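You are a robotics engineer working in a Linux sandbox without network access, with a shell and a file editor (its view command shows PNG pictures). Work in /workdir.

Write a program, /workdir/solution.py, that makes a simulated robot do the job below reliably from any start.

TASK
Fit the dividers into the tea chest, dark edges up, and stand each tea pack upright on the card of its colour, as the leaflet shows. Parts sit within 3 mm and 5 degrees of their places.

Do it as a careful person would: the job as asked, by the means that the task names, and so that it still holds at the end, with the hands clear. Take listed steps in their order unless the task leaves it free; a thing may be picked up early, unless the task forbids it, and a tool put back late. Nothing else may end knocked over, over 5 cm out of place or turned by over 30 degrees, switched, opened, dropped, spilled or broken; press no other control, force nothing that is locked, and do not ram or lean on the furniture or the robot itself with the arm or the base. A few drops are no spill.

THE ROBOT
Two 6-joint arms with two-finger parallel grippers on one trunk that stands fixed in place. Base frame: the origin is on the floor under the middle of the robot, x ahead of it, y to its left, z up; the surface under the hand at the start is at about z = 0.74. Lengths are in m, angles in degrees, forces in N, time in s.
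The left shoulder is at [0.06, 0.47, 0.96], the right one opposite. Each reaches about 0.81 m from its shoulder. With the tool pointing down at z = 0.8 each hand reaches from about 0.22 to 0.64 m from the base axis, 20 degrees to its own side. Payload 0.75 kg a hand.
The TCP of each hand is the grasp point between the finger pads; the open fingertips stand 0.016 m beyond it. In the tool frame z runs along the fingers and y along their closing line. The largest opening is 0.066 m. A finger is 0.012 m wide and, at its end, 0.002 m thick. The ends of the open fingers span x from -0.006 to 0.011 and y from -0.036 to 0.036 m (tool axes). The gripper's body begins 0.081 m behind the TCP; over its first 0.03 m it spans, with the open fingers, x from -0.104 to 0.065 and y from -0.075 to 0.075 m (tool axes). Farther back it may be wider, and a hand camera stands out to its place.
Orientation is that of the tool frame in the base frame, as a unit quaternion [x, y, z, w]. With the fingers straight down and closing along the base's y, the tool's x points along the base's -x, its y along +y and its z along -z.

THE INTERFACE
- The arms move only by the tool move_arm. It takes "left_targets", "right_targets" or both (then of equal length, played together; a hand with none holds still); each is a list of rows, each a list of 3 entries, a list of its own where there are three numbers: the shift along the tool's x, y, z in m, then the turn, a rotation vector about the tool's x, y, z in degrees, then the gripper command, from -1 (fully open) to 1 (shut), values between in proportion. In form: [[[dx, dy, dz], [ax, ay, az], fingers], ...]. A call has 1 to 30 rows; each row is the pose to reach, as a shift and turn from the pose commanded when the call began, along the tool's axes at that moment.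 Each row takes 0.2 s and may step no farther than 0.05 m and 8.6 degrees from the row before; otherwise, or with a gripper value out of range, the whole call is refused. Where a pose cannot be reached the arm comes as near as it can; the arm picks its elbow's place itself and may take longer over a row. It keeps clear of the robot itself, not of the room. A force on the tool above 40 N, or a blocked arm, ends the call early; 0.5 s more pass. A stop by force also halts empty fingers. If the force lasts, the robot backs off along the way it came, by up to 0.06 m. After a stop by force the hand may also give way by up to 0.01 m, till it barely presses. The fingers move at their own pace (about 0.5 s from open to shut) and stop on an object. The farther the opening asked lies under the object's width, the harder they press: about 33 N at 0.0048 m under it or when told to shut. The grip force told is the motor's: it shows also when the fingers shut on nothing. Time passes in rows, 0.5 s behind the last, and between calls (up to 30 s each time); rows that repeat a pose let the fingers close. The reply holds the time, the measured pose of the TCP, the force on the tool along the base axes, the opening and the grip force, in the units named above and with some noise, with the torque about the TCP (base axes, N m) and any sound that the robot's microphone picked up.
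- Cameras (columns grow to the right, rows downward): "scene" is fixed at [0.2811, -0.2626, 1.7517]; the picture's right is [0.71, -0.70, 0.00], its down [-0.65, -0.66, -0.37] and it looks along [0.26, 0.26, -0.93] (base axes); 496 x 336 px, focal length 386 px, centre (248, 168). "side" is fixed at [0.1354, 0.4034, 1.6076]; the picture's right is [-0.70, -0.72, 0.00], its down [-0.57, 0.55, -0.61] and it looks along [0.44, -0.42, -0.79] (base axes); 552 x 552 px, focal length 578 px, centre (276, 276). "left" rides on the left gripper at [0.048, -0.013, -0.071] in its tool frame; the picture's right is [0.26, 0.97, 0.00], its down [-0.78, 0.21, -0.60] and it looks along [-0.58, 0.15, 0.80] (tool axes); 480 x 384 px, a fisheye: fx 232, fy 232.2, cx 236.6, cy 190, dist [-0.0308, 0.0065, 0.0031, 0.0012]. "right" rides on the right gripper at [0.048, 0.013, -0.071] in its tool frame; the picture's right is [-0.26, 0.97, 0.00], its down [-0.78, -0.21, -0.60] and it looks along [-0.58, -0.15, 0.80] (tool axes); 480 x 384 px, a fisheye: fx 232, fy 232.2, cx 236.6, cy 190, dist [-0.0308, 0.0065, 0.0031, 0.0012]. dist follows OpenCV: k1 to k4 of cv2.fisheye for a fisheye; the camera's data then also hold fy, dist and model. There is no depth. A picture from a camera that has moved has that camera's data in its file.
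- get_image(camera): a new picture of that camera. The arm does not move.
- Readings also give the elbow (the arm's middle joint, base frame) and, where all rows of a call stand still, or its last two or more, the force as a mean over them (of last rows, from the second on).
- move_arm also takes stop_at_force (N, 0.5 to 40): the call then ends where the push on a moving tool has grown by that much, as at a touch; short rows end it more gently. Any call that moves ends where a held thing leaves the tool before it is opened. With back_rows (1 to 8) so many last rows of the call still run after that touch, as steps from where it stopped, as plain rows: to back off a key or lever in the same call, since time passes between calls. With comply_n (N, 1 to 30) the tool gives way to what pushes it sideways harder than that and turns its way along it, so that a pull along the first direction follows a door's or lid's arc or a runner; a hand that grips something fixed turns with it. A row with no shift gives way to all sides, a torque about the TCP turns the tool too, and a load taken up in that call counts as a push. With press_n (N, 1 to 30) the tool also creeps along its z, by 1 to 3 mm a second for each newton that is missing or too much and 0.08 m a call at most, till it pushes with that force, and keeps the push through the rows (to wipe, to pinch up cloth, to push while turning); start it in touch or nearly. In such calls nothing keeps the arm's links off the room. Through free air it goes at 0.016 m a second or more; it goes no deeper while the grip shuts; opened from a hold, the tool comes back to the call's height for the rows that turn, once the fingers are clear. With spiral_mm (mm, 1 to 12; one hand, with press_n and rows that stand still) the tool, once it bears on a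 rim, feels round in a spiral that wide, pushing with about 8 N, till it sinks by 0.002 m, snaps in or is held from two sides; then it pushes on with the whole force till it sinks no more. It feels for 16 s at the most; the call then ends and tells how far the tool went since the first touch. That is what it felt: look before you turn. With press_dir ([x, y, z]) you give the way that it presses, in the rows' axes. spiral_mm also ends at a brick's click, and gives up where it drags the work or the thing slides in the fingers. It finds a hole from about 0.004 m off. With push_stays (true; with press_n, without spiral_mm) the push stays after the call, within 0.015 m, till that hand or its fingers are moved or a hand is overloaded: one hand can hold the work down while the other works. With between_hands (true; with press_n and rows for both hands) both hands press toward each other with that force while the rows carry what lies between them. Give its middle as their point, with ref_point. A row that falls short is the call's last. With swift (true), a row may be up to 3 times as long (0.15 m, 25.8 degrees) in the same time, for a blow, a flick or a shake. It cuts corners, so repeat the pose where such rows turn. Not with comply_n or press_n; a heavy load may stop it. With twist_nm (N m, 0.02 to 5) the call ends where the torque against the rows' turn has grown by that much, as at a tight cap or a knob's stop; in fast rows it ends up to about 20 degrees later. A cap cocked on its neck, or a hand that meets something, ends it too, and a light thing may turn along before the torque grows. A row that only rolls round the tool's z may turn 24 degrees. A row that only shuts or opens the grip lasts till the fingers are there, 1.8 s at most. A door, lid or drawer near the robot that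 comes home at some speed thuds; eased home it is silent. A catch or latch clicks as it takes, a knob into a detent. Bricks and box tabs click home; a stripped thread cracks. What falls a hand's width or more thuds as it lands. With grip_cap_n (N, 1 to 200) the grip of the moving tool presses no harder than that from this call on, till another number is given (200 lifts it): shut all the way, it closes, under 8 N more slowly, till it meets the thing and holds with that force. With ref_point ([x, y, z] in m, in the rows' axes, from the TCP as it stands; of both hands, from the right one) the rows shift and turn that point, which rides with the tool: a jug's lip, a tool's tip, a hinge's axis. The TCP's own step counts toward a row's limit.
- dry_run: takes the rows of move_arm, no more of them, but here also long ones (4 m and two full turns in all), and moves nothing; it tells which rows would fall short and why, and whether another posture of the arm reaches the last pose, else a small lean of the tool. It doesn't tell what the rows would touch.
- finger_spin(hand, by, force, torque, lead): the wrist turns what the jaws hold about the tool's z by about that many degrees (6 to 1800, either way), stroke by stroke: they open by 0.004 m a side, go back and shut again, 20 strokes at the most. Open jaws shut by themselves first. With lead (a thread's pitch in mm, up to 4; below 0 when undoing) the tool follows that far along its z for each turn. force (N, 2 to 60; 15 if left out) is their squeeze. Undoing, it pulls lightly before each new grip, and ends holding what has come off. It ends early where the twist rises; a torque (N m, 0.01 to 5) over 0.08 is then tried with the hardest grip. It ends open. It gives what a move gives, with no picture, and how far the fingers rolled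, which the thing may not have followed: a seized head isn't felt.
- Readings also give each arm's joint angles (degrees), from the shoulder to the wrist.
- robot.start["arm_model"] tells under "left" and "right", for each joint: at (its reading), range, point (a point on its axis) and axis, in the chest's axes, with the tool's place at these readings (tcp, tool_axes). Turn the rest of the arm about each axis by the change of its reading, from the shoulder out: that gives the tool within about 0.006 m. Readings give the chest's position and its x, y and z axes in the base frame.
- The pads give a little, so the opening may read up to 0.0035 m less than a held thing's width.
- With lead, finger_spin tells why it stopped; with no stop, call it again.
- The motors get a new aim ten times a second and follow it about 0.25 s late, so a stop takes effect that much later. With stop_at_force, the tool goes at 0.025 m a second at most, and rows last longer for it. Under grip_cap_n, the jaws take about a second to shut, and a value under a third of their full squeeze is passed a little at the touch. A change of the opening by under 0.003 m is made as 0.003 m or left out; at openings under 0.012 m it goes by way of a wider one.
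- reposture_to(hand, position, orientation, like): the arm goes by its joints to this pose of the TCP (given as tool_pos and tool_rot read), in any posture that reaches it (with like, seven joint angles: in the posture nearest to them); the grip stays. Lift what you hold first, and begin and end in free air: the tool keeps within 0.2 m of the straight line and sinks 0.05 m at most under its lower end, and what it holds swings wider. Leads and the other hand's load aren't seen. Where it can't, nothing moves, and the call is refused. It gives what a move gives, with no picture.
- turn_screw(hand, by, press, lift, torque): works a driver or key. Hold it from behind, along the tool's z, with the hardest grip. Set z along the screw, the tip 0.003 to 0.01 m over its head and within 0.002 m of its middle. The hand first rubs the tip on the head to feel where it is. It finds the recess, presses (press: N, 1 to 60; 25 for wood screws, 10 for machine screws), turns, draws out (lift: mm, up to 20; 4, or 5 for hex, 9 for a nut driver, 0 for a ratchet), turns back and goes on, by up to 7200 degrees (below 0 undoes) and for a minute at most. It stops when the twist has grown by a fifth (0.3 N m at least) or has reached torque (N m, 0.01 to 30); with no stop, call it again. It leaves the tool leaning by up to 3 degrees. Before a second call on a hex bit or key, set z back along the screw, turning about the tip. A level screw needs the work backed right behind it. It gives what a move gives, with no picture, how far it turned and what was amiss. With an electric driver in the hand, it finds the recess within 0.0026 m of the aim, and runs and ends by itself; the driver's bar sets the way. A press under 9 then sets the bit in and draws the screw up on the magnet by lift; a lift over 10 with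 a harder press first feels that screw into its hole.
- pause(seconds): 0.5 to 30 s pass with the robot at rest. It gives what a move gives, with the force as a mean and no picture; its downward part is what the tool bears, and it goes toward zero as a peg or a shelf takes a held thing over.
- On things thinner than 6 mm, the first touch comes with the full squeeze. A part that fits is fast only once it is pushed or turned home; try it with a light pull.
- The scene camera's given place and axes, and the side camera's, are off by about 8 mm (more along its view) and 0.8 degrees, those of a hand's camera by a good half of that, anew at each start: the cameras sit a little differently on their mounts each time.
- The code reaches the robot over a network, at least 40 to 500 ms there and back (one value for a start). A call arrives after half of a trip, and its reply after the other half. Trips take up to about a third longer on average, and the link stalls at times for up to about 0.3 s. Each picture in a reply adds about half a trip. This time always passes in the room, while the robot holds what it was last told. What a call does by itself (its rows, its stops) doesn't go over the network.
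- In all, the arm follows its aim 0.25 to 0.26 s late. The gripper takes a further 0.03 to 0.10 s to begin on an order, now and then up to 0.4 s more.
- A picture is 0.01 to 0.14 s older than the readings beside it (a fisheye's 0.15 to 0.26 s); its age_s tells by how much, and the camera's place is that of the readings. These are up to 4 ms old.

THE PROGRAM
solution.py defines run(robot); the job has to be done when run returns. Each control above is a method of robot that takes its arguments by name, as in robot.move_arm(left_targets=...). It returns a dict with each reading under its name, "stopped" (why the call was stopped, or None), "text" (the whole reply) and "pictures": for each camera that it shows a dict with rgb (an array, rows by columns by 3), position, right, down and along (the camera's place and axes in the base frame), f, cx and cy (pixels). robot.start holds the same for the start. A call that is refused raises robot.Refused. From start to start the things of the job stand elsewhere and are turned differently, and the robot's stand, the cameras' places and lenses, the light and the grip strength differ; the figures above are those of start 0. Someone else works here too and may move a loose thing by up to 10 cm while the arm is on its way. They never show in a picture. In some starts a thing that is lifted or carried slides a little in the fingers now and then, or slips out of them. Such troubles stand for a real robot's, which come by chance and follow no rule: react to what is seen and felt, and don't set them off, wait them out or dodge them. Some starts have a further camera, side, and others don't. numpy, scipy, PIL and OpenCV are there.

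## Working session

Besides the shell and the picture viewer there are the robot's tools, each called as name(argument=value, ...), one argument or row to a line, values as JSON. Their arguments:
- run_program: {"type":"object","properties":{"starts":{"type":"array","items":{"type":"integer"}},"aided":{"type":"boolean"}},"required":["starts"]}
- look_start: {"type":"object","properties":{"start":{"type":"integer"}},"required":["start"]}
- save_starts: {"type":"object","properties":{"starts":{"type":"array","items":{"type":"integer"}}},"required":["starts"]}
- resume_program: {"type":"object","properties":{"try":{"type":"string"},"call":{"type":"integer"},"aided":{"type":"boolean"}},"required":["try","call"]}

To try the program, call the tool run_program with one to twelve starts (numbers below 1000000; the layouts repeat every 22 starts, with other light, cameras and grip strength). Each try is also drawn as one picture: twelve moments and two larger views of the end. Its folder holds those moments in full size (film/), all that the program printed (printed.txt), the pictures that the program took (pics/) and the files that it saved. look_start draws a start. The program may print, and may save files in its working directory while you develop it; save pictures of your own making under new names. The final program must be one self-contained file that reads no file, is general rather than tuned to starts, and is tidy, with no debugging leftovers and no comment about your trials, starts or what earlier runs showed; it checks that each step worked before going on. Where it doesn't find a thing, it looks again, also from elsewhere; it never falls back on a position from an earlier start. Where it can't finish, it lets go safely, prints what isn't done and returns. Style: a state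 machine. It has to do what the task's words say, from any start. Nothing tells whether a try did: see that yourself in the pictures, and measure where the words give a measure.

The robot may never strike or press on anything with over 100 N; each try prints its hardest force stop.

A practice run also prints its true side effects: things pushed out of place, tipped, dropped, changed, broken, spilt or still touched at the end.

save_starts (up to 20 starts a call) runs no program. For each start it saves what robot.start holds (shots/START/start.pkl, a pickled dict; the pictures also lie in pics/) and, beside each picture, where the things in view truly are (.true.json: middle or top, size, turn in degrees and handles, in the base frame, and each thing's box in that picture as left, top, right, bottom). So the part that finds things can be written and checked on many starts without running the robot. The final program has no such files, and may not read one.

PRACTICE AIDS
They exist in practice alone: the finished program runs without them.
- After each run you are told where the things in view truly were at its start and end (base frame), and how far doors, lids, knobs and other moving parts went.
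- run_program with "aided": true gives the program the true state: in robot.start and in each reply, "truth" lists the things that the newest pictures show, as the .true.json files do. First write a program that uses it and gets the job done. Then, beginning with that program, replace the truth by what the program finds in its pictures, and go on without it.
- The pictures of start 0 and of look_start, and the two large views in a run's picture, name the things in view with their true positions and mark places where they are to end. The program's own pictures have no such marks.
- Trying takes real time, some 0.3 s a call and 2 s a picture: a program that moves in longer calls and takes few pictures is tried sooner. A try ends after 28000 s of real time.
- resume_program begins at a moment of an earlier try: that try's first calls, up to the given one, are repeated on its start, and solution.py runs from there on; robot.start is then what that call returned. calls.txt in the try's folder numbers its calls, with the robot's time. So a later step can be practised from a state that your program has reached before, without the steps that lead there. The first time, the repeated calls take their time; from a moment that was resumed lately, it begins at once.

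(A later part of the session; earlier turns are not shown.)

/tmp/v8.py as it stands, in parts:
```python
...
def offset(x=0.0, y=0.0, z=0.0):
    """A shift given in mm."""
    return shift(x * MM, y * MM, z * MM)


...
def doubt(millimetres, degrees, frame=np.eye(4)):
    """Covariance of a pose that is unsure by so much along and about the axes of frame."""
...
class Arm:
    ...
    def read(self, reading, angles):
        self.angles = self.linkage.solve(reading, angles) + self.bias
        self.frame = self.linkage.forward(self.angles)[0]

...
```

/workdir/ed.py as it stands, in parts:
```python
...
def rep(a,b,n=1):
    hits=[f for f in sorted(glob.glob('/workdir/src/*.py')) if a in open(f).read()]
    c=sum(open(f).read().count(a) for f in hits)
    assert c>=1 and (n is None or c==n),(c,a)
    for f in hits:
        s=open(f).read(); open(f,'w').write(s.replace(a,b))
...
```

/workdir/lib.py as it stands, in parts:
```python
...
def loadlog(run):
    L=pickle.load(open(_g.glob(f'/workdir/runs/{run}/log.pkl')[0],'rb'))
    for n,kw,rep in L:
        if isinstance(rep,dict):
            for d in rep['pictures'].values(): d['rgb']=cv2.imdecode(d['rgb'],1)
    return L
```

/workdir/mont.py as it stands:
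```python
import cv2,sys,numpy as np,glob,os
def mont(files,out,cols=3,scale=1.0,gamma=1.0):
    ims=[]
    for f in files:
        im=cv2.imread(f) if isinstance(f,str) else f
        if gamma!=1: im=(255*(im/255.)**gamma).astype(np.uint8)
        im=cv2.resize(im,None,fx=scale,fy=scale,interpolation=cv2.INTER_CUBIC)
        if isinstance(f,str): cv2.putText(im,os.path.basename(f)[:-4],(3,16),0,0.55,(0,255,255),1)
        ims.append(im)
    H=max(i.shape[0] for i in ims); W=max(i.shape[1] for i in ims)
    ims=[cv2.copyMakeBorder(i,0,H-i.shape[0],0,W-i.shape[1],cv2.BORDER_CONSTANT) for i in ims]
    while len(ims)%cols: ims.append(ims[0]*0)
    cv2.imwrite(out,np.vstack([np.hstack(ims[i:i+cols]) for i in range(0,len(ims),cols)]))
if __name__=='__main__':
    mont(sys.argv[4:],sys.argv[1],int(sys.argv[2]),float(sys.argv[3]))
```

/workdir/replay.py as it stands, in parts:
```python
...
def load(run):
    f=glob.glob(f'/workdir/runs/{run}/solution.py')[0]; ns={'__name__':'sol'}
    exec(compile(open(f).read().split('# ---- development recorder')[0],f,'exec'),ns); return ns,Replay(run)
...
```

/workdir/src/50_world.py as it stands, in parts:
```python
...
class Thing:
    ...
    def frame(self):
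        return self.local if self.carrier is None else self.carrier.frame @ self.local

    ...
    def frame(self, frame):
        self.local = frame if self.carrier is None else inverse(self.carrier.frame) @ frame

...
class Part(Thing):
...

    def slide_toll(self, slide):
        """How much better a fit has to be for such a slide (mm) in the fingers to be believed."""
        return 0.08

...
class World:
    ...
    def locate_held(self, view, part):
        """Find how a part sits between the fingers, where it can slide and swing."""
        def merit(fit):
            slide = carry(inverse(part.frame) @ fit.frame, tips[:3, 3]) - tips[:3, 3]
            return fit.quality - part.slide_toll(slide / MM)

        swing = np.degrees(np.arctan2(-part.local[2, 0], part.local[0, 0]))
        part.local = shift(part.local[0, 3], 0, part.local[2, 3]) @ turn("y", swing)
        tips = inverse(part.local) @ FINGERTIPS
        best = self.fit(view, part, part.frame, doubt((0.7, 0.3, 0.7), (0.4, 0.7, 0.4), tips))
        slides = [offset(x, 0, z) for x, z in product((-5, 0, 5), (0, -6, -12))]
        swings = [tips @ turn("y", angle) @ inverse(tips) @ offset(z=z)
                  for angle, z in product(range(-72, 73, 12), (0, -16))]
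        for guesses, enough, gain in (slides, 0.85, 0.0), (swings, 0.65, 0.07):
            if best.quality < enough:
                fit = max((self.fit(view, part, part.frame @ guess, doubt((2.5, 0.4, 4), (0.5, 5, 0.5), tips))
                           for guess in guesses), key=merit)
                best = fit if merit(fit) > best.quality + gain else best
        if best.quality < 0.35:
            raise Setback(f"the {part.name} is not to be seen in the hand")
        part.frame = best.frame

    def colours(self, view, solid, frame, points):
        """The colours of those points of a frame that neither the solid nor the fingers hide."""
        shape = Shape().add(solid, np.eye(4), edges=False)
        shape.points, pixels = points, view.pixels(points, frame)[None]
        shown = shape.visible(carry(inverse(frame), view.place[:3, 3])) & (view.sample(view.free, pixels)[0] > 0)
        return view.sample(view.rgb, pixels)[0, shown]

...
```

run_program(
  starts=[146,137,115,5,8,34],
  aided=true,
)

```text
start 146: the program ran to its end; ended at 462 s after 228 calls; force stops 0; side effects: none; picture: runs/056_start146/film.png
truly, at the start (base frame, m): long divider middle [0.607, 0.258, 0.773], turned -81.0 degrees; short divider middle [0.429, 0.23, 0.773], turned -81.0 degrees; short divider middle [0.489, 0.239, 0.773], turned -81.0 degrees; short divider middle [0.548, 0.249, 0.773], turned -81.0 degrees; black tea pack middle [0.645, -0.454, 0.785], turned -80.0 degrees; blue tea pack middle [0.52, -0.307, 0.785], turned -84.0 degrees; green tea pack middle [0.734, -0.357, 0.785], turned -84.0 degrees; yellow tea pack middle [0.545, -0.469, 0.785], turned -81.0 degrees; red tea pack middle [0.621, -0.292, 0.785], turned -83.0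 degrees; orange tea pack middle [0.722, -0.276, 0.785], turned -82.0 degrees; purple tea pack middle [0.532, -0.388, 0.785], turned -79.0 degrees; white tea pack middle [0.639, -0.388, 0.785], turned 93.0 degrees; cocoa drink box middle [0.367, -0.919, 0.757], turned 11.0 degrees; divider holder middle [0.518, 0.244, 0.753], turned -81.0 degrees; divider tray middle [0.538, 0.247, 0.746], turned -81.0 degrees; tea chest middle [0.544, -0.088, 0.77], turned -81.0 degrees
truly, at the end (base frame, m): long divider middle [0.326, -0.029, 0.774], turned 92.0 degrees; short divider middle [0.324, 0.019, 0.774], turned 2.0 degrees; short divider middle [0.328, -0.077, 0.774], turned 2.0 degrees; short divider middle [0.326, -0.03, 0.774], turned 2.0 degrees; black tea pack middle [0.645, -0.454, 0.785], turned -80.0 degrees; blue tea pack middle [0.52, -0.307, 0.785], turned -84.0 degrees; green tea pack middle [0.734, -0.357, 0.785], turned -84.0 degrees; yellow tea pack middle [0.545, -0.469, 0.785], turned -81.0 degrees; red tea pack middle [0.621, -0.292, 0.785], turned -83.0 degrees; orange tea pack middle [0.722, -0.276, 0.785], turned -82.0 degrees; purple tea pack middle [0.532, -0.388, 0.785], turned -79.0 degrees; white tea pack middle [0.639, -0.388, 0.785], turned 93.0 degrees; breakfast tray middle [0.374, 0.665, 0.749], turned -81.0 degrees; cocoa drink box middle [0.367, -0.919, 0.757], turned 11.0 degrees
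1
X long  4 out [0.774, 0.844] [25. 46.] lean 4
X long  3 out [0.775, 0.844] [25. 40.] lean 0
X long  2 out [0.778, 0.844] [27. 37.] lean -2
fit_part: the long divider does not enter its second slot
fit_part: forced
pick_part: the long divider is not where it was
X long  1 out [0.774, 0.844] [25. 46.] lean 5
X long  0 IN [0.778, 0.83] [29. 31.] lean 5
X middl 1 out [0.779, 0.844] [29. 51.] lean 2
X middl 0 IN [0.78, 0.83] [29. 37.] lean -1
X right 0 IN [0.78, 0.826] [29. 30.] lean 25
X left  0 IN [0.781, 0.829] [32. 33.] lean 9
left: []

start 137: the program ran to its end; ended at 277 s after 146 calls; force stops 0; side effects: none; picture: runs/056_start137/film.png
truly, at the start (base frame, m): long divider middle [0.648, 0.236, 0.773], turned -96.0 degrees; short divider middle [0.469, 0.255, 0.773], turned -96.0 degrees; short divider middle [0.529, 0.248, 0.773], turned -96.0 degrees; short divider middle [0.588, 0.242, 0.773], turned -96.0 degrees; black tea pack middle [0.507, -0.425, 0.785], turned -95.0 degrees; blue tea pack middle [0.423, -0.251, 0.785], turned -99.0 degrees; green tea pack middle [0.617, -0.354, 0.785], turned -99.0 degrees; yellow tea pack middle [0.406, -0.414, 0.785], turned -96.0 degrees; red tea pack middle [0.524, -0.262, 0.785], turned -98.0 degrees; orange tea pack middle [0.626, -0.273, 0.785], turned -97.0 degrees; purple tea pack middle [0.414, -0.333, 0.785], turned -94.0 degrees; white tea pack middle [0.516, -0.344, 0.785], turned -93.0 degrees; tea tray middle [0.516, -0.344, 0.746], turned -96.0 degrees; tea chest middle [0.502, -0.045, 0.77], turned -96.0 degrees
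truly, at the end (base frame, m): long divider middle [0.25, 0.195, 0.763], turned -87.0 degrees; short divider middle [0.411, 0.278, 0.773], turned -97.0 degrees; short divider middle [0.47, 0.271, 0.773], turned -97.0 degrees; short divider middle [0.53, 0.264, 0.773], turned -97.0 degrees; black tea pack middle [0.507, -0.425, 0.785], turned -95.0 degrees; blue tea pack middle [0.423, -0.251, 0.785], turned -99.0 degrees; green tea pack middle [0.617, -0.354, 0.785], turned -99.0 degrees; yellow tea pack middle [0.406, -0.414, 0.785], turned -96.0 degrees; red tea pack middle [0.524, -0.262, 0.785], turned -98.0 degrees; orange tea pack middle [0.626, -0.273, 0.785], turned -97.0 degrees; purple tea pack middle [0.414, -0.333, 0.785], turned -94.0 degrees; white tea pack middle [0.516, -0.344, 0.785], turned -93.0 degrees; raisin box middle [0.244, -0.817, 0.75], turned -8.0 degrees; cocoa drink box middle [0.12, -0.804, 0.757], turned -4.0 degrees; cheese pack middle [0.358, -0.83, 0.75], turned -5.0 degrees; breakfast tray middle [0.53, 0.726, 0.749], turned -96.0 degrees
-1
X long  4 out [0.774, 0.844] [26. 44.] lean 12
X long  3 out [0.774, 0.844] [25. 42.] lean 7
X long  2 out [0.774, 0.844] [26. 31.] lean 6
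fit_part: the long divider does not enter its second slot
fit_part: forced
X long  1 out [0.776, 0.844] [28. 38.] lean 8
X long  0 out [0.78, 0.844] [32. 39.] lean 6
fit_part: the long divider does not go home
fit_part: the left arm does not reach [ 0.33 -0.    0.86]
left: ['long divider', 'middle divider', 'right divider', 'left divider']

start 115: the program ran to its end; ended at 417 s after 227 calls; force stops 0; side effects: none; picture: runs/056_start115/film.png
truly, at the start (base frame, m): long divider middle [0.648, 0.236, 0.773], turned -96.0 degrees; short divider middle [0.469, 0.255, 0.773], turned -96.0 degrees; short divider middle [0.529, 0.248, 0.773], turned -96.0 degrees; short divider middle [0.588, 0.242, 0.773], turned -96.0 degrees; black tea pack middle [0.507, -0.425, 0.785], turned -95.0 degrees; blue tea pack middle [0.423, -0.251, 0.785], turned -99.0 degrees; green tea pack middle [0.617, -0.354, 0.785], turned -99.0 degrees; yellow tea pack middle [0.406, -0.414, 0.785], turned -96.0 degrees; red tea pack middle [0.525, -0.262, 0.785], turned -98.0 degrees; orange tea pack middle [0.626, -0.273, 0.785], turned -97.0 degrees; purple tea pack middle [0.414, -0.333, 0.785], turned -94.0 degrees; white tea pack middle [0.516, -0.343, 0.785], turned -93.0 degrees; tea chest middle [0.502, -0.045, 0.77], turned -96.0 degrees; divider holder middle [0.559, 0.245, 0.753], turned -96.0 degrees; divider tray middle [0.578, 0.243, 0.746], turned -96.0 degrees
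truly, at the end (base frame, m): long divider middle [0.327, -0.015, 0.774], turned -87.0 degrees; short divider middle [0.325, 0.032, 0.774], turned 3.0 degrees; short divider middle [0.33, -0.064, 0.774], turned 3.0 degrees; short divider middle [0.327, -0.015, 0.774], turned 3.0 degrees; black tea pack middle [0.507, -0.425, 0.785], turned -95.0 degrees; blue tea pack middle [0.423, -0.251, 0.785], turned -99.0 degrees; green tea pack middle [0.617, -0.354, 0.785], turned -99.0 degrees; yellow tea pack middle [0.406, -0.414, 0.785], turned -96.0 degrees; red tea pack middle [0.525, -0.262, 0.785], turned -98.0 degrees; orange tea pack middle [0.626, -0.273, 0.785], turned -97.0 degrees; purple tea pack middle [0.414, -0.333, 0.785], turned -94.0 degrees; white tea pack middle [0.516, -0.343, 0.785], turned -93.0 degrees; raisin box middle [0.244, -0.817, 0.75], turned -8.0 degrees; cocoa drink box middle [0.12, -0.804, 0.757], turned -4.0 degrees; cheese pack middle [0.358, -0.829, 0.75], turned -5.0 degrees; breakfast tray middle [0.529, 0.726, 0.749], turned -96.0 degrees
-1
X long  4 out [0.774, 0.844] [22. 48.] lean 3
X long  3 out [0.776, 0.844] [24. 48.] lean -4
X long  2 out [0.776, 0.844] [25. 48.] lean -11
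fit_part: the long divider does not enter its second slot
fit_part: forced
X long  1 out [0.774, 0.844] [23. 48.] lean 3
X long  0 IN [0.78, 0.829] [29. 32.] lean 3
X middl 1 out [0.779, 0.844] [28. 47.] lean 4
X middl 0 IN [0.782, 0.83] [33. 32.] lean 5
X right 0 IN [0.781, 0.829] [31. 30.] lean 10
X left  0 IN [0.781, 0.829] [32. 31.] lean 11
left: []

start 5: the program ran to its end; ended at 390 s after 218 calls; force stops 0; side effects: none; picture: runs/056_start5/film.png
truly, at the start (base frame, m): long divider middle [0.648, 0.236, 0.773], turned -96.0 degrees; short divider middle [0.469, 0.255, 0.773], turned -96.0 degrees; short divider middle [0.529, 0.248, 0.773], turned -96.0 degrees; short divider middle [0.588, 0.242, 0.773], turned -96.0 degrees; black tea pack middle [0.507, -0.425, 0.785], turned -95.0 degrees; blue tea pack middle [0.423, -0.251, 0.785], turned -99.0 degrees; green tea pack middle [0.617, -0.354, 0.785], turned -99.0 degrees; yellow tea pack middle [0.406, -0.414, 0.785], turned -96.0 degrees; red tea pack middle [0.525, -0.262, 0.785], turned -98.0 degrees; orange tea pack middle [0.626, -0.273, 0.785], turned -97.0 degrees; purple tea pack middle [0.414, -0.333, 0.785], turned -94.0 degrees; white tea pack middle [0.516, -0.343, 0.785], turned -93.0 degrees; tea tray middle [0.516, -0.343, 0.746], turned -96.0 degrees; tea chest middle [0.502, -0.045, 0.77], turned -96.0 degrees; divider holder middle [0.559, 0.245, 0.753], turned -96.0 degrees; divider tray middle [0.578, 0.243, 0.746], turned -96.0 degrees
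truly, at the end (base frame, m): long divider middle [0.33, -0.025, 0.774], turned -88.0 degrees; short divider middle [0.329, 0.023, 0.774], turned 2.0 degrees; short divider middle [0.332, -0.074, 0.774], turned 2.0 degrees; short divider middle [0.33, -0.026, 0.774], turned 2.0 degrees; black tea pack middle [0.507, -0.425, 0.785], turned -95.0 degrees; blue tea pack middle [0.423, -0.251, 0.785], turned -99.0 degrees; green tea pack middle [0.617, -0.354, 0.785], turned -99.0 degrees; yellow tea pack middle [0.406, -0.414, 0.785], turned -96.0 degrees; red tea pack middle [0.525, -0.262, 0.785], turned -98.0 degrees; orange tea pack middle [0.626, -0.273, 0.785], turned -97.0 degrees; purple tea pack middle [0.414, -0.333, 0.785], turned -94.0 degrees; white tea pack middle [0.516, -0.343, 0.785], turned -93.0 degrees; raisin box middle [0.244, -0.817, 0.75], turned -8.0 degrees; cocoa drink box middle [0.12, -0.804, 0.757], turned -4.0 degrees; cheese pack middle [0.358, -0.829, 0.75], turned -5.0 degrees; breakfast tray middle [0.529, 0.726, 0.749], turned -96.0 degrees
0
X long  4 out [0.775, 0.847] [24. 50.] lean 4
X long  3 out [0.772, 0.846] [21. 50.] lean -5
X long  2 out [0.771, 0.846] [18. 52.] lean -15
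fit_part: the long divider does not enter its second slot
fit_part: forced
X long  1 out [0.773, 0.846] [23. 50.] lean 3
X long  0 IN [0.78, 0.83] [30. 33.] lean 2
X middl 1 IN [0.78, 0.826] [29. 30.] lean 9
X right 0 IN [0.78, 0.828] [30. 30.] lean 15
X left  0 IN [0.781, 0.828] [31. 30.] lean 9
left: []

start 8: the program ran to its end; ended at 413 s after 216 calls; force stops 0; side effects: none; picture: runs/056_start8/film.png
truly, at the start (base frame, m): long divider middle [0.613, 0.272, 0.773], turned -93.0 degrees; short divider middle [0.433, 0.28, 0.773], turned -93.0 degrees; short divider middle [0.493, 0.278, 0.773], turned -93.0 degrees; short divider middle [0.553, 0.275, 0.773], turned -93.0 degrees; black tea pack middle [0.525, -0.371, 0.785], turned -91.0 degrees; blue tea pack middle [0.428, -0.204, 0.785], turned -95.0 degrees; green tea pack middle [0.63, -0.293, 0.785], turned -95.0 degrees; yellow tea pack middle [0.423, -0.368, 0.785], turned -92.0 degrees; red tea pack middle [0.53, -0.207, 0.785], turned -94.0 degrees; orange tea pack middle [0.632, -0.211, 0.785], turned -93.0 degrees; purple tea pack middle [0.426, -0.286, 0.785], turned -90.0 degrees; white tea pack middle [0.528, -0.289, 0.785], turned -89.0 degrees; tea chest middle [0.493, 0.007, 0.77], turned -92.0 degrees; tea tray middle [0.528, -0.289, 0.746], turned -92.0 degrees; divider holder middle [0.523, 0.276, 0.753], turned -93.0 degrees; divider tray middle [0.543, 0.275, 0.746], turned -93.0 degrees
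truly, at the end (base frame, m): long divider middle [0.334, -0.006, 0.774], turned -84.0 degrees; short divider middle [0.329, 0.041, 0.774], turned 6.0 degrees; short divider middle [0.338, -0.054, 0.774], turned 6.0 degrees; short divider middle [0.334, -0.006, 0.774], turned 6.0 degrees; black tea pack middle [0.525, -0.371, 0.785], turned -91.0 degrees; blue tea pack middle [0.428, -0.204, 0.785], turned -95.0 degrees; green tea pack middle [0.63, -0.293, 0.785], turned -95.0 degrees; yellow tea pack middle [0.423, -0.368, 0.785], turned -92.0 degrees; red tea pack middle [0.53, -0.207, 0.785], turned -94.0 degrees; orange tea pack middle [0.632, -0.211, 0.785], turned -93.0 degrees; purple tea pack middle [0.426, -0.286, 0.785], turned -90.0 degrees; white tea pack middle [0.528, -0.289, 0.785], turned -89.0 degrees; cocoa drink box middle [0.165, -0.777, 0.757], turned 0.0 degrees; raisin box middle [0.29, -0.781, 0.75], turned -4.0 degrees; cheese pack middle [0.405, -0.785, 0.75], turned -1.0 degrees; breakfast tray middle [0.465, 0.779, 0.749], turned -92.0 degrees
-1
X long  4 out [0.774, 0.844] [25. 46.] lean 5
X long  3 out [0.774, 0.844] [24. 46.] lean -1
X long  2 out [0.775, 0.844] [25. 47.] lean -7
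fit_part: the long divider does not enter its second slot
fit_part: forced
X long  1 out [0.775, 0.844] [24. 47.] lean 0
X long  0 IN [0.781, 0.83] [31. 33.] lean 0
X middl 1 out [0.779, 0.844] [30. 46.] lean 5
X middl 0 IN [0.778, 0.828] [29. 29.] lean 5
X right 0 IN [0.78, 0.828] [31. 30.] lean 11
X left  1 out [0.779, 0.844] [30. 46.] lean 4
X left  0 IN [0.779, 0.829] [30. 30.] lean 4
left: []

start 34: the program ran to its end; ended at 458 s after 238 calls; force stops 0; side effects: none; picture: runs/056_start34/film.png
truly, at the start (base frame, m): long divider middle [0.628, 0.264, 0.773], turned -93.0 degrees; short divider middle [0.448, 0.273, 0.773], turned -93.0 degrees; short divider middle [0.508, 0.27, 0.773], turned -93.0 degrees; short divider middle [0.568, 0.267, 0.773], turned -93.0 degrees; black tea pack middle [0.523, -0.404, 0.785], turned -92.0 degrees; blue tea pack middle [0.429, -0.235, 0.785], turned -96.0 degrees; green tea pack middle [0.629, -0.327, 0.785], turned -96.0 degrees; yellow tea pack middle [0.421, -0.399, 0.785], turned -93.0 degrees; red tea pack middle [0.531, -0.24, 0.785], turned -95.0 degrees; orange tea pack middle [0.633, -0.245, 0.785], turned -94.0 degrees; purple tea pack middle [0.425, -0.317, 0.785], turned -91.0 degrees; white tea pack middle [0.551, -0.334, 0.785], turned -167.0 degrees; tea chest middle [0.497, -0.025, 0.77], turned -93.0 degrees; tea tray middle [0.527, -0.322, 0.746], turned -93.0 degrees
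truly, at the end (base frame, m): long divider middle [0.335, -0.02, 0.774], turned -88.0 degrees; short divider middle [0.333, 0.028, 0.774], turned 2.0 degrees; short divider middle [0.336, -0.069, 0.774], turned 2.0 degrees; short divider middle [0.334, -0.021, 0.774], turned 2.0 degrees; black tea pack middle [0.523, -0.404, 0.785], turned -92.0 degrees; blue tea pack middle [0.429, -0.235, 0.785], turned -96.0 degrees; green tea pack middle [0.629, -0.327, 0.785], turned -96.0 degrees; yellow tea pack middle [0.421, -0.399, 0.785], turned -93.0 degrees; red tea pack middle [0.531, -0.24, 0.785], turned -95.0 degrees; orange tea pack middle [0.633, -0.245, 0.785], turned -94.0 degrees; purple tea pack middle [0.425, -0.317, 0.785], turned -91.0 degrees; white tea pack middle [0.551, -0.334, 0.785], turned -167.0 degrees; cocoa drink box middle [0.156, -0.803, 0.757], turned -1.0 degrees; raisin box middle [0.281, -0.81, 0.75], turned -5.0 degrees; breakfast tray middle [0.483, 0.747, 0.749], turned -93.0 degrees
1
X long  4 out [0.774, 0.844] [25. 43.] lean 6
X long  3 out [0.777, 0.844] [31. 37.] lean 5
X long  2 out [0.779, 0.844] [32. 36.] lean 4
fit_part: the long divider does not enter its second slot
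fit_part: forced
X long  1 out [0.774, 0.844] [25. 39.] lean 7
X long  0 out [0.776, 0.844] [24. 47.] lean -0
X long  -1 IN [0.784, 0.832] [33. 34.] lean 0
X middl 1 out [0.779, 0.844] [30. 45.] lean 10
X middl 0 IN [0.778, 0.829] [29. 29.] lean 10
X right 0 IN [0.783, 0.83] [33. 32.] lean 18
X left  0 IN [0.779, 0.827] [31. 32.] lean 13
left: []
```

```bash
cd /workdir && cat t_hd.py; echo ----; cat heldset.py; echo ----; cat helds.py; ls /tmp/hd* /tmp/held* | head; python3 - <<'E'
import lib
L=lib.loadlog('056_start137')
for n,k,r in L[70:76]:
    if n=='get_image': print([t for t in r['truth'] if 'long' in t['name']])
E
```

```text
"""t_hd.py NAME [glob]: track held dividers through the stored looks with the sources' locate_held (+ variant file)"""
import os; os.environ['OMP_NUM_THREADS']=os.environ['OPENBLAS_NUM_THREADS']='1'
from lib import *
import lib,glob,types
from multiprocessing import Pool
name=sys.argv[1]
if os.path.exists(f'/tmp/var_{name}.py'): exec(open(f'/tmp/var_{name}.py').read(),lib.__dict__)
def err(d,frame,part):
    ch=[t for t in d['truth'] if t['name']=='tea chest']; ts=[t for t in d['truth'] if t['name'].endswith('t divider') or t['name']=='long divider']
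    if not ch or not ts: return None
    mid=(frame@part.middle)[:3,3]; t=min(ts,key=lambda t:np.linalg.norm(t['centre']-mid)+abs(t['size'][0]-part.length*MM))
    S=d['chest']@d['seat']; T=shift(*ch[0]['centre'][:2],TABLE)@turn('z',ch[0]['yaw']+90)@d['seat']
    e=(carry(inverse(S),mid)-carry(inverse(T),t['centre']))/MM
    h=np.diff(t['foot_top_z'])[0]/MM; L=part.length; th=np.degrees(np.arcsin(min(1,h/np.hypot(L,46.3)))-np.arctan2(46.3,L))
    p=np.degrees(np.arcsin((inverse(S)@frame)[2,0])); return np.r_[e,(p-th) if th>1.5 else abs(p)-th,th]
def one(f):
    out=[]; last=None
    for d in pickle.load(open(f,'rb')):
        w=World()
        for t,F in zip(w.things(),d['frames']): t.frame=F
        part=w.things()[d['k']]; part.ride(types.SimpleNamespace(frame=d['tool']))
        key=(d['k'],d['origin'].tobytes())
        if last and last[0]==key: part.local=last[1]
        v=View.__new__(View); v.__dict__=d['view']; v.rgb=v.rgb.astype(np.float32)
        t0=time.time(); before=err(d,part.frame,part)
        if name=='log': part.frame=d['est']
        else:
            try: w.locate_held(v,part)
            except Setback: print('LOST',d['run'],d['i'])
        last=key,part.local; e=err(d,part.frame,part)
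        if e is not None: out.append((d['run'],d['i'],d['name'],e,before,time.time()-t0))
    return out
if __name__=='__main__':
    R=sum(Pool(2).map(one,sorted(glob.glob(f'/tmp/hd/{sys.argv[2] if len(sys.argv)>2 else "*"}.pkl')),1),[]); pickle.dump(R,open(f'/tmp/res_{name}.pkl','wb'))
    for lab,S in (('long',[r for r in R if 'long' in r[2] and r[0]<'053']),('short',[r for r in R if 'long' not in r[2]]),('053',[r for r in R if r[0]>'053'])):
        if not S: continue
        E=np.array([r[3] for r in S])[:,:4]; print(name,lab,len(S),'mean',E.mean(0),'sd',E.std(0),'bad x',(abs(E[:,0])>3).sum(),'z',(abs(E[:,2])>3.5).sum(),'pitch',(abs(E[:,3])>2.5).sum(),'t %.2f'%np.mean([r[5] for r in S]))
----
"""collect the looks at held dividers of aided tries into /tmp/hd/RUN.pkl"""
import os; os.environ['OMP_NUM_THREADS']=os.environ['OPENBLAS_NUM_THREADS']='1'
import sys,replay,pickle,numpy as np
run=sys.argv[1]; ns,rob=replay.load(run); out=[]; os.makedirs('/tmp/hd',exist_ok=True)
W=ns['World']; lh,fc=W.locate_held,W.follow_chest; cur={}
def locate_held(w,view,part):
    if part not in w.dividers: raise replay.Done('packs')
    v=dict(view.__dict__); v['rgb']=v['rgb'].astype(np.float16)
    cur['d']=dict(run=run,i=rob.i,name=part.name,k=w.things().index(part),frames=[t.frame for t in w.things()],tool=part.carrier.frame,view=v,
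       truth=rob.log[rob.i][2].get('truth'),seat=part.seat,origin=part.origin)
    lh(w,view,part); cur['d']['est']=part.frame
def follow(w,view):
    fc(w,view)
    if 'd' in cur: d=cur.pop('d'); d['chest']=w.chest.frame; out.append(d)
W.locate_held=locate_held; W.follow_chest=follow; ns['print']=lambda *a,**k:0
import types; ns['REC']=type('R',(),{'log':property(lambda s:rob.log[:rob.i+1])})()
replay.play(ns,rob); pickle.dump(out,open(f'/tmp/hd/{run}.pkl','wb')); print(run,len(out))
----
"""collect odd held-part cases: helds.py RUN"""
import sys,pickle,replay,lib
from lib import np
run=sys.argv[1]; ns,rob=replay.load(run); ns['print']=lambda *a:None; out=[]
f=ns['World'].locate_held; first={}
def g(w,view,part):
    T=[t for t in rob.log[rob.i][2].get('truth',[]) if t['name']==part.name.replace('pack','tea pack')]
    if T:
        t=T[0]; c=(part.frame@part.middle)[:3,3]; tilt=np.degrees(np.arccos(min(1,part.frame[2,2])))
        if abs(c[2]-t['centre'][2])>.011 or abs(tilt-t['tilt'])>8:
            out.append(dict(run=run,i=rob.i,name=part.name,k=w.things().index(part),frames=[t.frame for t in w.things()],order=[p.colour for p in w.packs],tool=part.carrier.frame,view={**view.__dict__,'rgb':view.rgb.astype(np.float16)},truth=t))
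    f(w,view,part)
ns['World'].locate_held=g
try: ns['run'](rob)
except replay.Done: pass
pickle.dump(out,open(f'/tmp/held/{run}.pkl','wb'))
/tmp/held2.pkl
/tmp/heldset.log

/tmp/hd:
035_start109.pkl
035_start43.pkl
035_start62.pkl
035_start68.pkl
035_start69.pkl
035_start70.pkl
[{'name': 'long divider', 'centre': [0.59, 0.257, 0.773], 'size': [0.191, 0.008, 0.046], 'yaw': -97.0, 'tilt': 0, 'foot_top_z': [0.75, 0.796]}]
[{'name': 'long divider', 'centre': [0.59, 0.257, 0.773], 'size': [0.191, 0.008, 0.046], 'yaw': -97.0, 'tilt': 0, 'foot_top_z': [0.75, 0.796]}]
```

```bash
cd /workdir && df -h /tmp | tail -1; ls /tmp/hd | tr '\n' ' '; time (ls runs | grep -E "^05[456]" | xargs -P2 -n1 python3 heldset.py 2>&1 | grep -v replay | tr '\n' ' ')
```

```text
< truncated: earlier output is in /tmp/bash_jobs.1000/4e2042bd7175/stdout >
ceback (most recent call last):   File "/workdir/heldset.py", line 17, in <module>     ~~~~~~~~~~~^^^^^^^^     try: ns['run'](rob)          ~~~~~~~~~^^^^^   File "/workdir/runs/055_start115/solution.py", line 1913, in run     Job(robot).run()     ~~~~~~~~~~~~~~^^   File "/workdir/runs/055_start115/solution.py", line 1611, in run     state = state() TypeError: 'int' object is not callable Traceback (most recent call last):   File "/workdir/heldset.py", line 17, in <module>     ~~~~~~~~~~~^^^^^^^^     try: ns['run'](rob)          ~~~~~~~~~^^^^^   File "/workdir/runs/055_start137/solution.py", line 1913, in run     Job(robot).run()     ~~~~~~~~~~~~~~^^   File "/workdir/runs/055_start137/solution.py", line 1611, in run     state = state() TypeError: 'int' object is not callable Traceback (most recent call last):   File "/workdir/heldset.py", line 17, in <module>     ~~~~~~~~~~~^^^^^^^^     try: ns['run'](rob)          ~~~~~~~~~^^^^^   File "/workdir/runs/055_start144/solution.py",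 line 1913, in run     Job(robot).run()     ~~~~~~~~~~~~~~^^   File "/workdir/runs/055_start144/solution.py", line 1611, in run     state = state() TypeError: 'int' object is not callable Traceback (most recent call last):   File "/workdir/heldset.py", line 17, in <module>     ~~~~~~~~~~~^^^^^^^^     try: ns['run'](rob)          ~~~~~~~~~^^^^^   File "/workdir/runs/055_start34/solution.py", line 1913, in run     Job(robot).run()     ~~~~~~~~~~~~~~^^   File "/workdir/runs/055_start34/solution.py", line 1611, in run     state = state() TypeError: 'int' object is not callable Traceback (most recent call last):   File "/workdir/heldset.py", line 17, in <module>     ~~~~~~~~~~~^^^^^^^^     try: ns['run'](rob)          ~~~~~~~~~^^^^^   File "/workdir/runs/055_start5/solution.py", line 1913, in run     Job(robot).run()     ~~~~~~~~~~~~~~^^   File "/workdir/runs/055_start5/solution.py", line 1611, in run     state = state() TypeError: 'int' object is not callable Traceback (most recent call last):   File "/workdir/heldset.py", line 17, in <module>     ~~~~~~~~~~~^^^^^^^^     try: ns['run'](rob)          ~~~~~~~~~^^^^^   File "/workdir/runs/055_start51/solution.py", line 1913, in run     Job(robot).run()     ~~~~~~~~~~~~~~^^   File "/workdir/runs/055_start51/solution.py", line 1611, in run     state = state() TypeError: 'int' object is not callable Traceback (most recent call last):   File "/workdir/heldset.py", line 17, in <module>     ~~~~~~~~~~~^^^^^^^^     try: ns['run'](rob)          ~~~~~~~~~^^^^^   File "/workdir/runs/055_start146/solution.py", line 1913, in run     Job(robot).run()     ~~~~~~~~~~~~~~^^   File "/workdir/runs/055_start146/solution.py", line 1611, in run     state = state() TypeError: 'int' object is not callable Traceback (most recent call last):   File "/workdir/heldset.py",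 line 17, in <module>     ~~~~~~~~~~~^^^^^^^^     try: ns['run'](rob)          ~~~~~~~~~^^^^^   File "/workdir/runs/056_start115/solution.py", line 1915, in run     Job(robot).run()     ~~~~~~~~~~~~~~^^   File "/workdir/runs/056_start115/solution.py", line 1612, in run     state = state() TypeError: 'int' object is not callable Traceback (most recent call last):   File "/workdir/heldset.py", line 17, in <module>     ~~~~~~~~~~~^^^^^^^^     try: ns['run'](rob)          ~~~~~~~~~^^^^^   File "/workdir/runs/055_start8/solution.py", line 1913, in run     Job(robot).run()     ~~~~~~~~~~~~~~^^   File "/workdir/runs/055_start8/solution.py", line 1611, in run     state = state() TypeError: 'int' object is not callable Traceback (most recent call last):   File "/workdir/heldset.py", line 17, in <module>     ~~~~~~~~~~~^^^^^^^^     try: ns['run'](rob)          ~~~~~~~~~^^^^^   File "/workdir/runs/056_start137/solution.py", line 1915, in run     Job(robot).run()     ~~~~~~~~~~~~~~^^   File "/workdir/runs/056_start137/solution.py", line 1612, in run     state = state() TypeError: 'int' object is not callable Traceback (most recent call last):   File "/workdir/heldset.py", line 17, i
Still running in the background as job /tmp/bash_jobs.1000/4e2042bd7175 (pid 20449).
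```

```bash
cd /workdir && kill -- -$(cat /tmp/bash_jobs.1000/4e2042bd7175/pid); sed -i "s/lambda \*a,\*\*k:0/lambda *a,**k:None/; s/if part not in w.dividers: raise/if part not in w.dividers[:2 if run>'055' else 4]: raise/" heldset.py; ls /tmp/hd | tr '\n' ' '; time (ls runs | grep -E "^05[56]" | timeout 560 xargs -P2 -n1 python3 heldset.py 2>&1 | grep -v replay | tr '\n' ' ' | cut -c1-600)
```

```text
035_start109.pkl 035_start43.pkl 035_start62.pkl 035_start68.pkl 035_start69.pkl 035_start70.pkl 035_start71.pkl 035_start72.pkl 035_start73.pkl 035_start74.pkl 035_start75.pkl 035_start87.pkl 036_start70.pkl 036_start76.pkl 036_start77.pkl 036_start78.pkl 036_start79.pkl 036_start80.pkl 036_start81.pkl 036_start82.pkl 036_start83.pkl 036_start84.pkl 036_start85.pkl 036_start86.pkl 042_start100.pkl 042_start101.pkl 042_start102.pkl 042_start103.pkl 042_start104.pkl 042_start105.pkl 042_start106.pkl 042_start107.pkl 042_start91.pkl 042_start97.pkl 042_start98.pkl 042_start99.pkl 043_start108.pkl 043_start110.pkl 043_start111.pkl 043_start112.pkl 043_start113.pkl 043_start114.pkl 043_start115.pkl 043_start116.pkl 043_start117.pkl 043_start118.pkl 043_start119.pkl 043_start120.pkl 045_start123.pkl 045_start124.pkl 045_start131.pkl 045_start133.pkl 045_start134.pkl 045_start135.pkl 045_start43.pkl 045_start65.pkl 045_start70.pkl 045_start73.pkl 045_start82.pkl 045_start88.pkl 051_start146.pkl 053_start115.pkl 053_start137.pkl 053_start146.pkl 053_start5.pkl 053_start51.pkl 053_start8.pkl 054_start115.pkl 054_start137.pkl 054_start144.pkl 054_start146.pkl 054_start51.pkl 054_start8.pkl 055_start115 16 055_start137 19 055_start144 11 055_start34 16 055_start5 19 055_start51 15 055_start146 8 056_start115 16 055_start8 22 056_start137 13 056_start146 15 056_start34 16 056_start5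 14 056_start8 18 
real	7m5.542s
user	13m12.526s
sys	0m4.188s
```

```bash
cd /workdir && cat > /tmp/mk.py <<'E'
import re,textwrap
s=open('/workdir/src/50_world.py').read(); a=s.index('    def locate_held'); b=s.index('    def colours'); body=textwrap.dedent(s[a:b])
for name,play,up in (('cur','(0.7, 0.3, 0.7), (0.4, 0.7, 0.4)',0),('a','(0.3,0.3,0.5),(0.4,3,0.4)',0),('b','(0.3,0.3,0.5),(0.4,3,0.4)',10)):
    t=body.replace('(0.7, 0.3, 0.7), (0.4, 0.7, 0.4), tips)',play+f', offset(z={up})@tips)')
    open(f'/tmp/var_{name}.py','w').write(t+'\nWorld.locate_held=locate_held\n')
E
python3 - < /tmp/mk.py; sed -i "s/('053',\[r for r in R if r\[0\]>'053'\])/('053',[r for r in R if r[0]>'053' and 'long' in r[2]])/" t_hd.py; for v in log a b; do timeout 280 python3 t_hd.py $v '05[56]*'; done
```

```text
log short 47 mean [-0.41 -0.06  0.35 -0.  ] sd [0.66 0.42 0.92 1.  ] bad x 0 z 0 pitch 0 t 0.00
log 053 171 mean [-0.69 -0.05 -0.46 -0.8 ] sd [0.87 0.52 2.04 1.79] bad x 1 z 17 pitch 23 t 0.00
a short 47 mean [-0.32 -0.04  0.11  0.04] sd [0.59 0.42 0.7  1.02] bad x 0 z 0 pitch 1 t 0.66
a 053 171 mean [-0.87 -0.05 -0.51 -0.97] sd [0.91 0.5  1.82 1.62] bad x 1 z 12 pitch 24 t 1.05
b short 47 mean [-0.32 -0.05  0.31  0.13] sd [0.52 0.41 0.83 0.94] bad x 0 z 0 pitch 0 t 0.63
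b 053 171 mean [-0.6  -0.08 -0.08 -0.36] sd [0.89 0.47 1.04 1.03] bad x 0 z 4 pitch 4 t 1.04
```

```bash
cd /workdir && sed -i "s/^for name,play,up in .*/for name,play,up in (('c','(0.3,0.3,0.5),(0.4,3,0.4)',15),('d','(0.15,0.3,0.3),(0.4,4,0.4)',12),('e','(0.5,0.3,0.5),(0.4,3,0.4)',12)):/" /tmp/mk.py; python3 - < /tmp/mk.py; for v in c d e; do timeout 190 python3 t_hd.py $v '05[56]*'; done
```

```text
c short 47 mean [-0.36 -0.05  0.31  0.06] sd [0.54 0.41 0.84 0.94] bad x 0 z 0 pitch 0 t 0.64
c 053 171 mean [-0.54 -0.09 -0.03 -0.24] sd [0.92 0.47 1.01 0.91] bad x 1 z 2 pitch 5 t 1.04
d short 47 mean [-0.14 -0.03  0.08  0.34] sd [0.51 0.41 0.55 0.8 ] bad x 0 z 0 pitch 0 t 0.80
d 053 171 mean [-0.49 -0.1  -0.09 -0.21] sd [0.95 0.48 1.33 1.17] bad x 1 z 7 pitch 8 t 1.13
e short 47 mean [-0.36 -0.04  0.21  0.08] sd [0.55 0.41 0.68 0.96] bad x 0 z 0 pitch 0 t 0.75
e 053 171 mean [-0.64 -0.09 -0.06 -0.4 ] sd [0.88 0.46 0.95 1.03] bad x 1 z 2 pitch 7 t 1.20
```

```bash
cd /workdir && sed -i "s/^for name,play,up in .*/for name,play,up in (('f','(0.3,0.3,0.5),(0.4,2.5,0.4)',14),):/" /tmp/mk.py; python3 - < /tmp/mk.py; ls /tmp/res_*; (python3 t_hd.py f; python3 t_hd.py cur) > /tmp/hd_out.txt 2>&1; cat /tmp/hd_out.txt
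```

```text
/tmp/res_a.pkl
/tmp/res_b.pkl
/tmp/res_c.pkl
/tmp/res_d.pkl
/tmp/res_e.pkl
/tmp/res_log.pkl
Still running in the background as job /tmp/bash_jobs.1000/a4f910238034 (pid 20788).
```

```bash
cat /tmp/hd_out.txt
```

```text
f long 260 mean [-0.67 -0.2  -0.05 -0.14] sd [0.61 0.45 0.99 1.12] bad x 0 z 6 pitch 11 t 1.60
f short 851 mean [-0.19 -0.05  0.28  0.36] sd [0.65 0.49 0.62 0.91] bad x 0 z 0 pitch 10 t 0.80
f 053 549 mean [-0.83 -0.09  0.11 -0.59] sd [0.97 0.45 0.82 1.22] bad x 3 z 4 pitch 21 t 1.48
```

```bash
cd /workdir; cat /tmp/hd_out.txt; python3 - <<'E'
import pickle,numpy as np
np.set_printoptions(suppress=True,precision=1,linewidth=200)
F=pickle.load(open('/tmp/res_f.pkl','rb')); C=pickle.load(open('/tmp/res_cur.pkl','rb'))
for f,c in zip(F,C):
    if f[0]<'053' and (abs(f[3][3])>2.5 or abs(c[3][3])>2.5): print(f[0],f[1],f[2][:5],f[3],c[3])
E
```

```text
f long 260 mean [-0.67 -0.2  -0.05 -0.14] sd [0.61 0.45 0.99 1.12] bad x 0 z 6 pitch 11 t 1.60
f short 851 mean [-0.19 -0.05  0.28  0.36] sd [0.65 0.49 0.62 0.91] bad x 0 z 0 pitch 10 t 0.80
f 053 549 mean [-0.83 -0.09  0.11 -0.59] sd [0.97 0.45 0.82 1.22] bad x 3 z 4 pitch 21 t 1.48
cur long 260 mean [-0.59 -0.24  0.14 -0.05] sd [0.66 0.46 0.89 0.94] bad x 1 z 5 pitch 5 t 1.52
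cur short 851 mean [-0.19 -0.07  0.4   0.36] sd [0.6  0.5  0.7  0.81] bad x 0 z 1 pitch 7 t 0.76
cur 053 549 mean [-1.1  -0.09 -0.08 -0.96] sd [0.88 0.47 1.42 1.54] bad x 4 z 17 pitch 49 t 1.42
035_start109 79 long  [-0.5  0.8 -0.4 -6.7  3.2] [-0.5  0.7 -0.4 -6.7  3.2]
035_start109 82 long  [-0.1  0.6 -0.6  0.6 -0.1] [-1.6  0.7 -2.4  3.2 -0.1]
035_start43 90 long  [-0.1  0.2 -3.1  2.8 -0.1] [-0.1  0.2 -2.6  2.5 -0.1]
035_start43 132 right [0.2 0.3 1.3 0.6 6.7] [1.6 0.2 3.8 4.4 6.7]
035_start43 147 right [ 0.  -0.3  1.6 -4.1  2.5] [-0.  -0.3  1.8 -4.1  2.5]
035_start43 150 right [ 1.6  0.3  2.4  4.1 -0.1] [-0.3  0.3  0.6  0.5 -0.1]
035_start68 86 long  [-0.8 -0.4 -3.9  2.7  0.2] [-1.  -0.4 -3.8  2.8  0.2]
035_start73 175 right [-0.2  0.4  0.9  2.5  1.4] [-0.5  0.5  0.6  1.3  1.4]
035_start74 103 middl [-1.   0.3 -0.4  2.8 -0.1] [-1.   0.3 -0.4  2.8 -0.1]
036_start83 153 right [-0.2  0.4  1.7  1.   7.1] [0.6 0.1 3.4 3.2 7.1]
042_start101 160 left  [ 0.7 -0.2  2.6  4.  11.4] [-0.4 -0.   0.8  0.5 11.4]
042_start101 171 left  [ 0.6  0.4  1.2  2.7 -0.1] [-0.5  0.4  0.2  0.1 -0.1]
042_start102 65 long  [-1.   0.  -2.4 -3.2  9.4] [ 0.3 -0.1 -1.  -0.6  9.4]
042_start102 68 long  [-0.6 -0.  -3.2 -3.2 10.4] [ 0.5 -0.2 -1.7 -0.7 10.4]
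042_start102 72 long  [-1.1 -0.5 -3.3 -4.  11. ] [-0.  -0.7 -2.  -1.7 11. ]
042_start102 74 long  [-1.5 -0.4 -2.9 -3.8  2.6] [-0.5 -0.6 -1.7 -1.9  2.6]
042_start102 77 long  [-1.3 -0.1 -4.5 -3.9  2. ] [-0.5 -0.3 -3.  -1.9  2. ]
042_start102 80 long  [-1.2 -0.2 -4.5  2.6  0.8] [ 0.7 -0.3 -2.1  0.2  0.8]
042_start102 158 left  [-0.2  0.  -2.4 -2.5 11.4] [ 0.4 -0.2 -0.6  0.1 11.4]
042_start102 167 left  [-0.2  0.3 -2.5 -2.7 10.6] [ 0.5  0.1  0.1  0.4 10.6]
042_start98 109 middl [ 0.2 -0.6  1.1  0.6 -0.1] [ 0.9 -0.9  3.1  2.5 -0.1]
042_start99 75 long  [-1.   0.7 -1.8  3.  -0.1] [ 3.   0.9 -4.3  5.2 -0.1]
043_start118 143 left  [ 0.3  0.2  2.1  3.9 11.4] [-0.9  0.3  0.5  0.6 11.4]
045_start70 72 long  [-0.9 -0.2  0.5 -5.7  2.3] [-1.  -0.3  0.6 -5.7  2.3]
051_start146 132 right [ 1.1  0.3  1.1 -2.9  2.1] [ 0.7  0.2  2.  -2.8  2.1]
```

```bash
cd /workdir && cat > /tmp/p.py <<'E'
from ed import *
rep('''    def slide_toll(self, slide):
        """How much better''','''    def looseness(self, tips):
        """The doubt about its pose in a hand whose fingertips lie at this frame."""
        return doubt((0.7, 0.3, 0.7), (0.4, 0.7, 0.4), tips)

    def slide_toll(self, slide):
        """How much better''')
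rep('''    def slide_toll(self, slide):
        """In its hard grip''','''    def looseness(self, tips):
        """Being long, it pivots between the pads far sooner than it slides."""
        return doubt((0.3, 0.3, 0.5), (0.4, 2.0, 0.4), offset(z=14) @ tips)

    def slide_toll(self, slide):
        """In its hard grip''')
rep('''part.frame, doubt((0.7, 0.3, 0.7), (0.4, 0.7, 0.4), tips))''','''part.frame, part.looseness(tips))''')
E
python3 - < /tmp/p.py; timeout 250 python3 t_hd.py src '05[56]*'; cat src/90_job.py tail_miss.py > /tmp/e.py; ./build.sh dev /tmp/e.py
```

```text
src short 47 mean [-0.35 -0.06  0.33  0.07] sd [0.54 0.41 0.86 0.96] bad x 0 z 0 pitch 0 t 0.66
src 053 171 mean [-0.61 -0.08 -0.12 -0.4 ] sd [0.89 0.47 1.14 1.09] bad x 1 z 4 pitch 8 t 1.17
1976 solution.py
```

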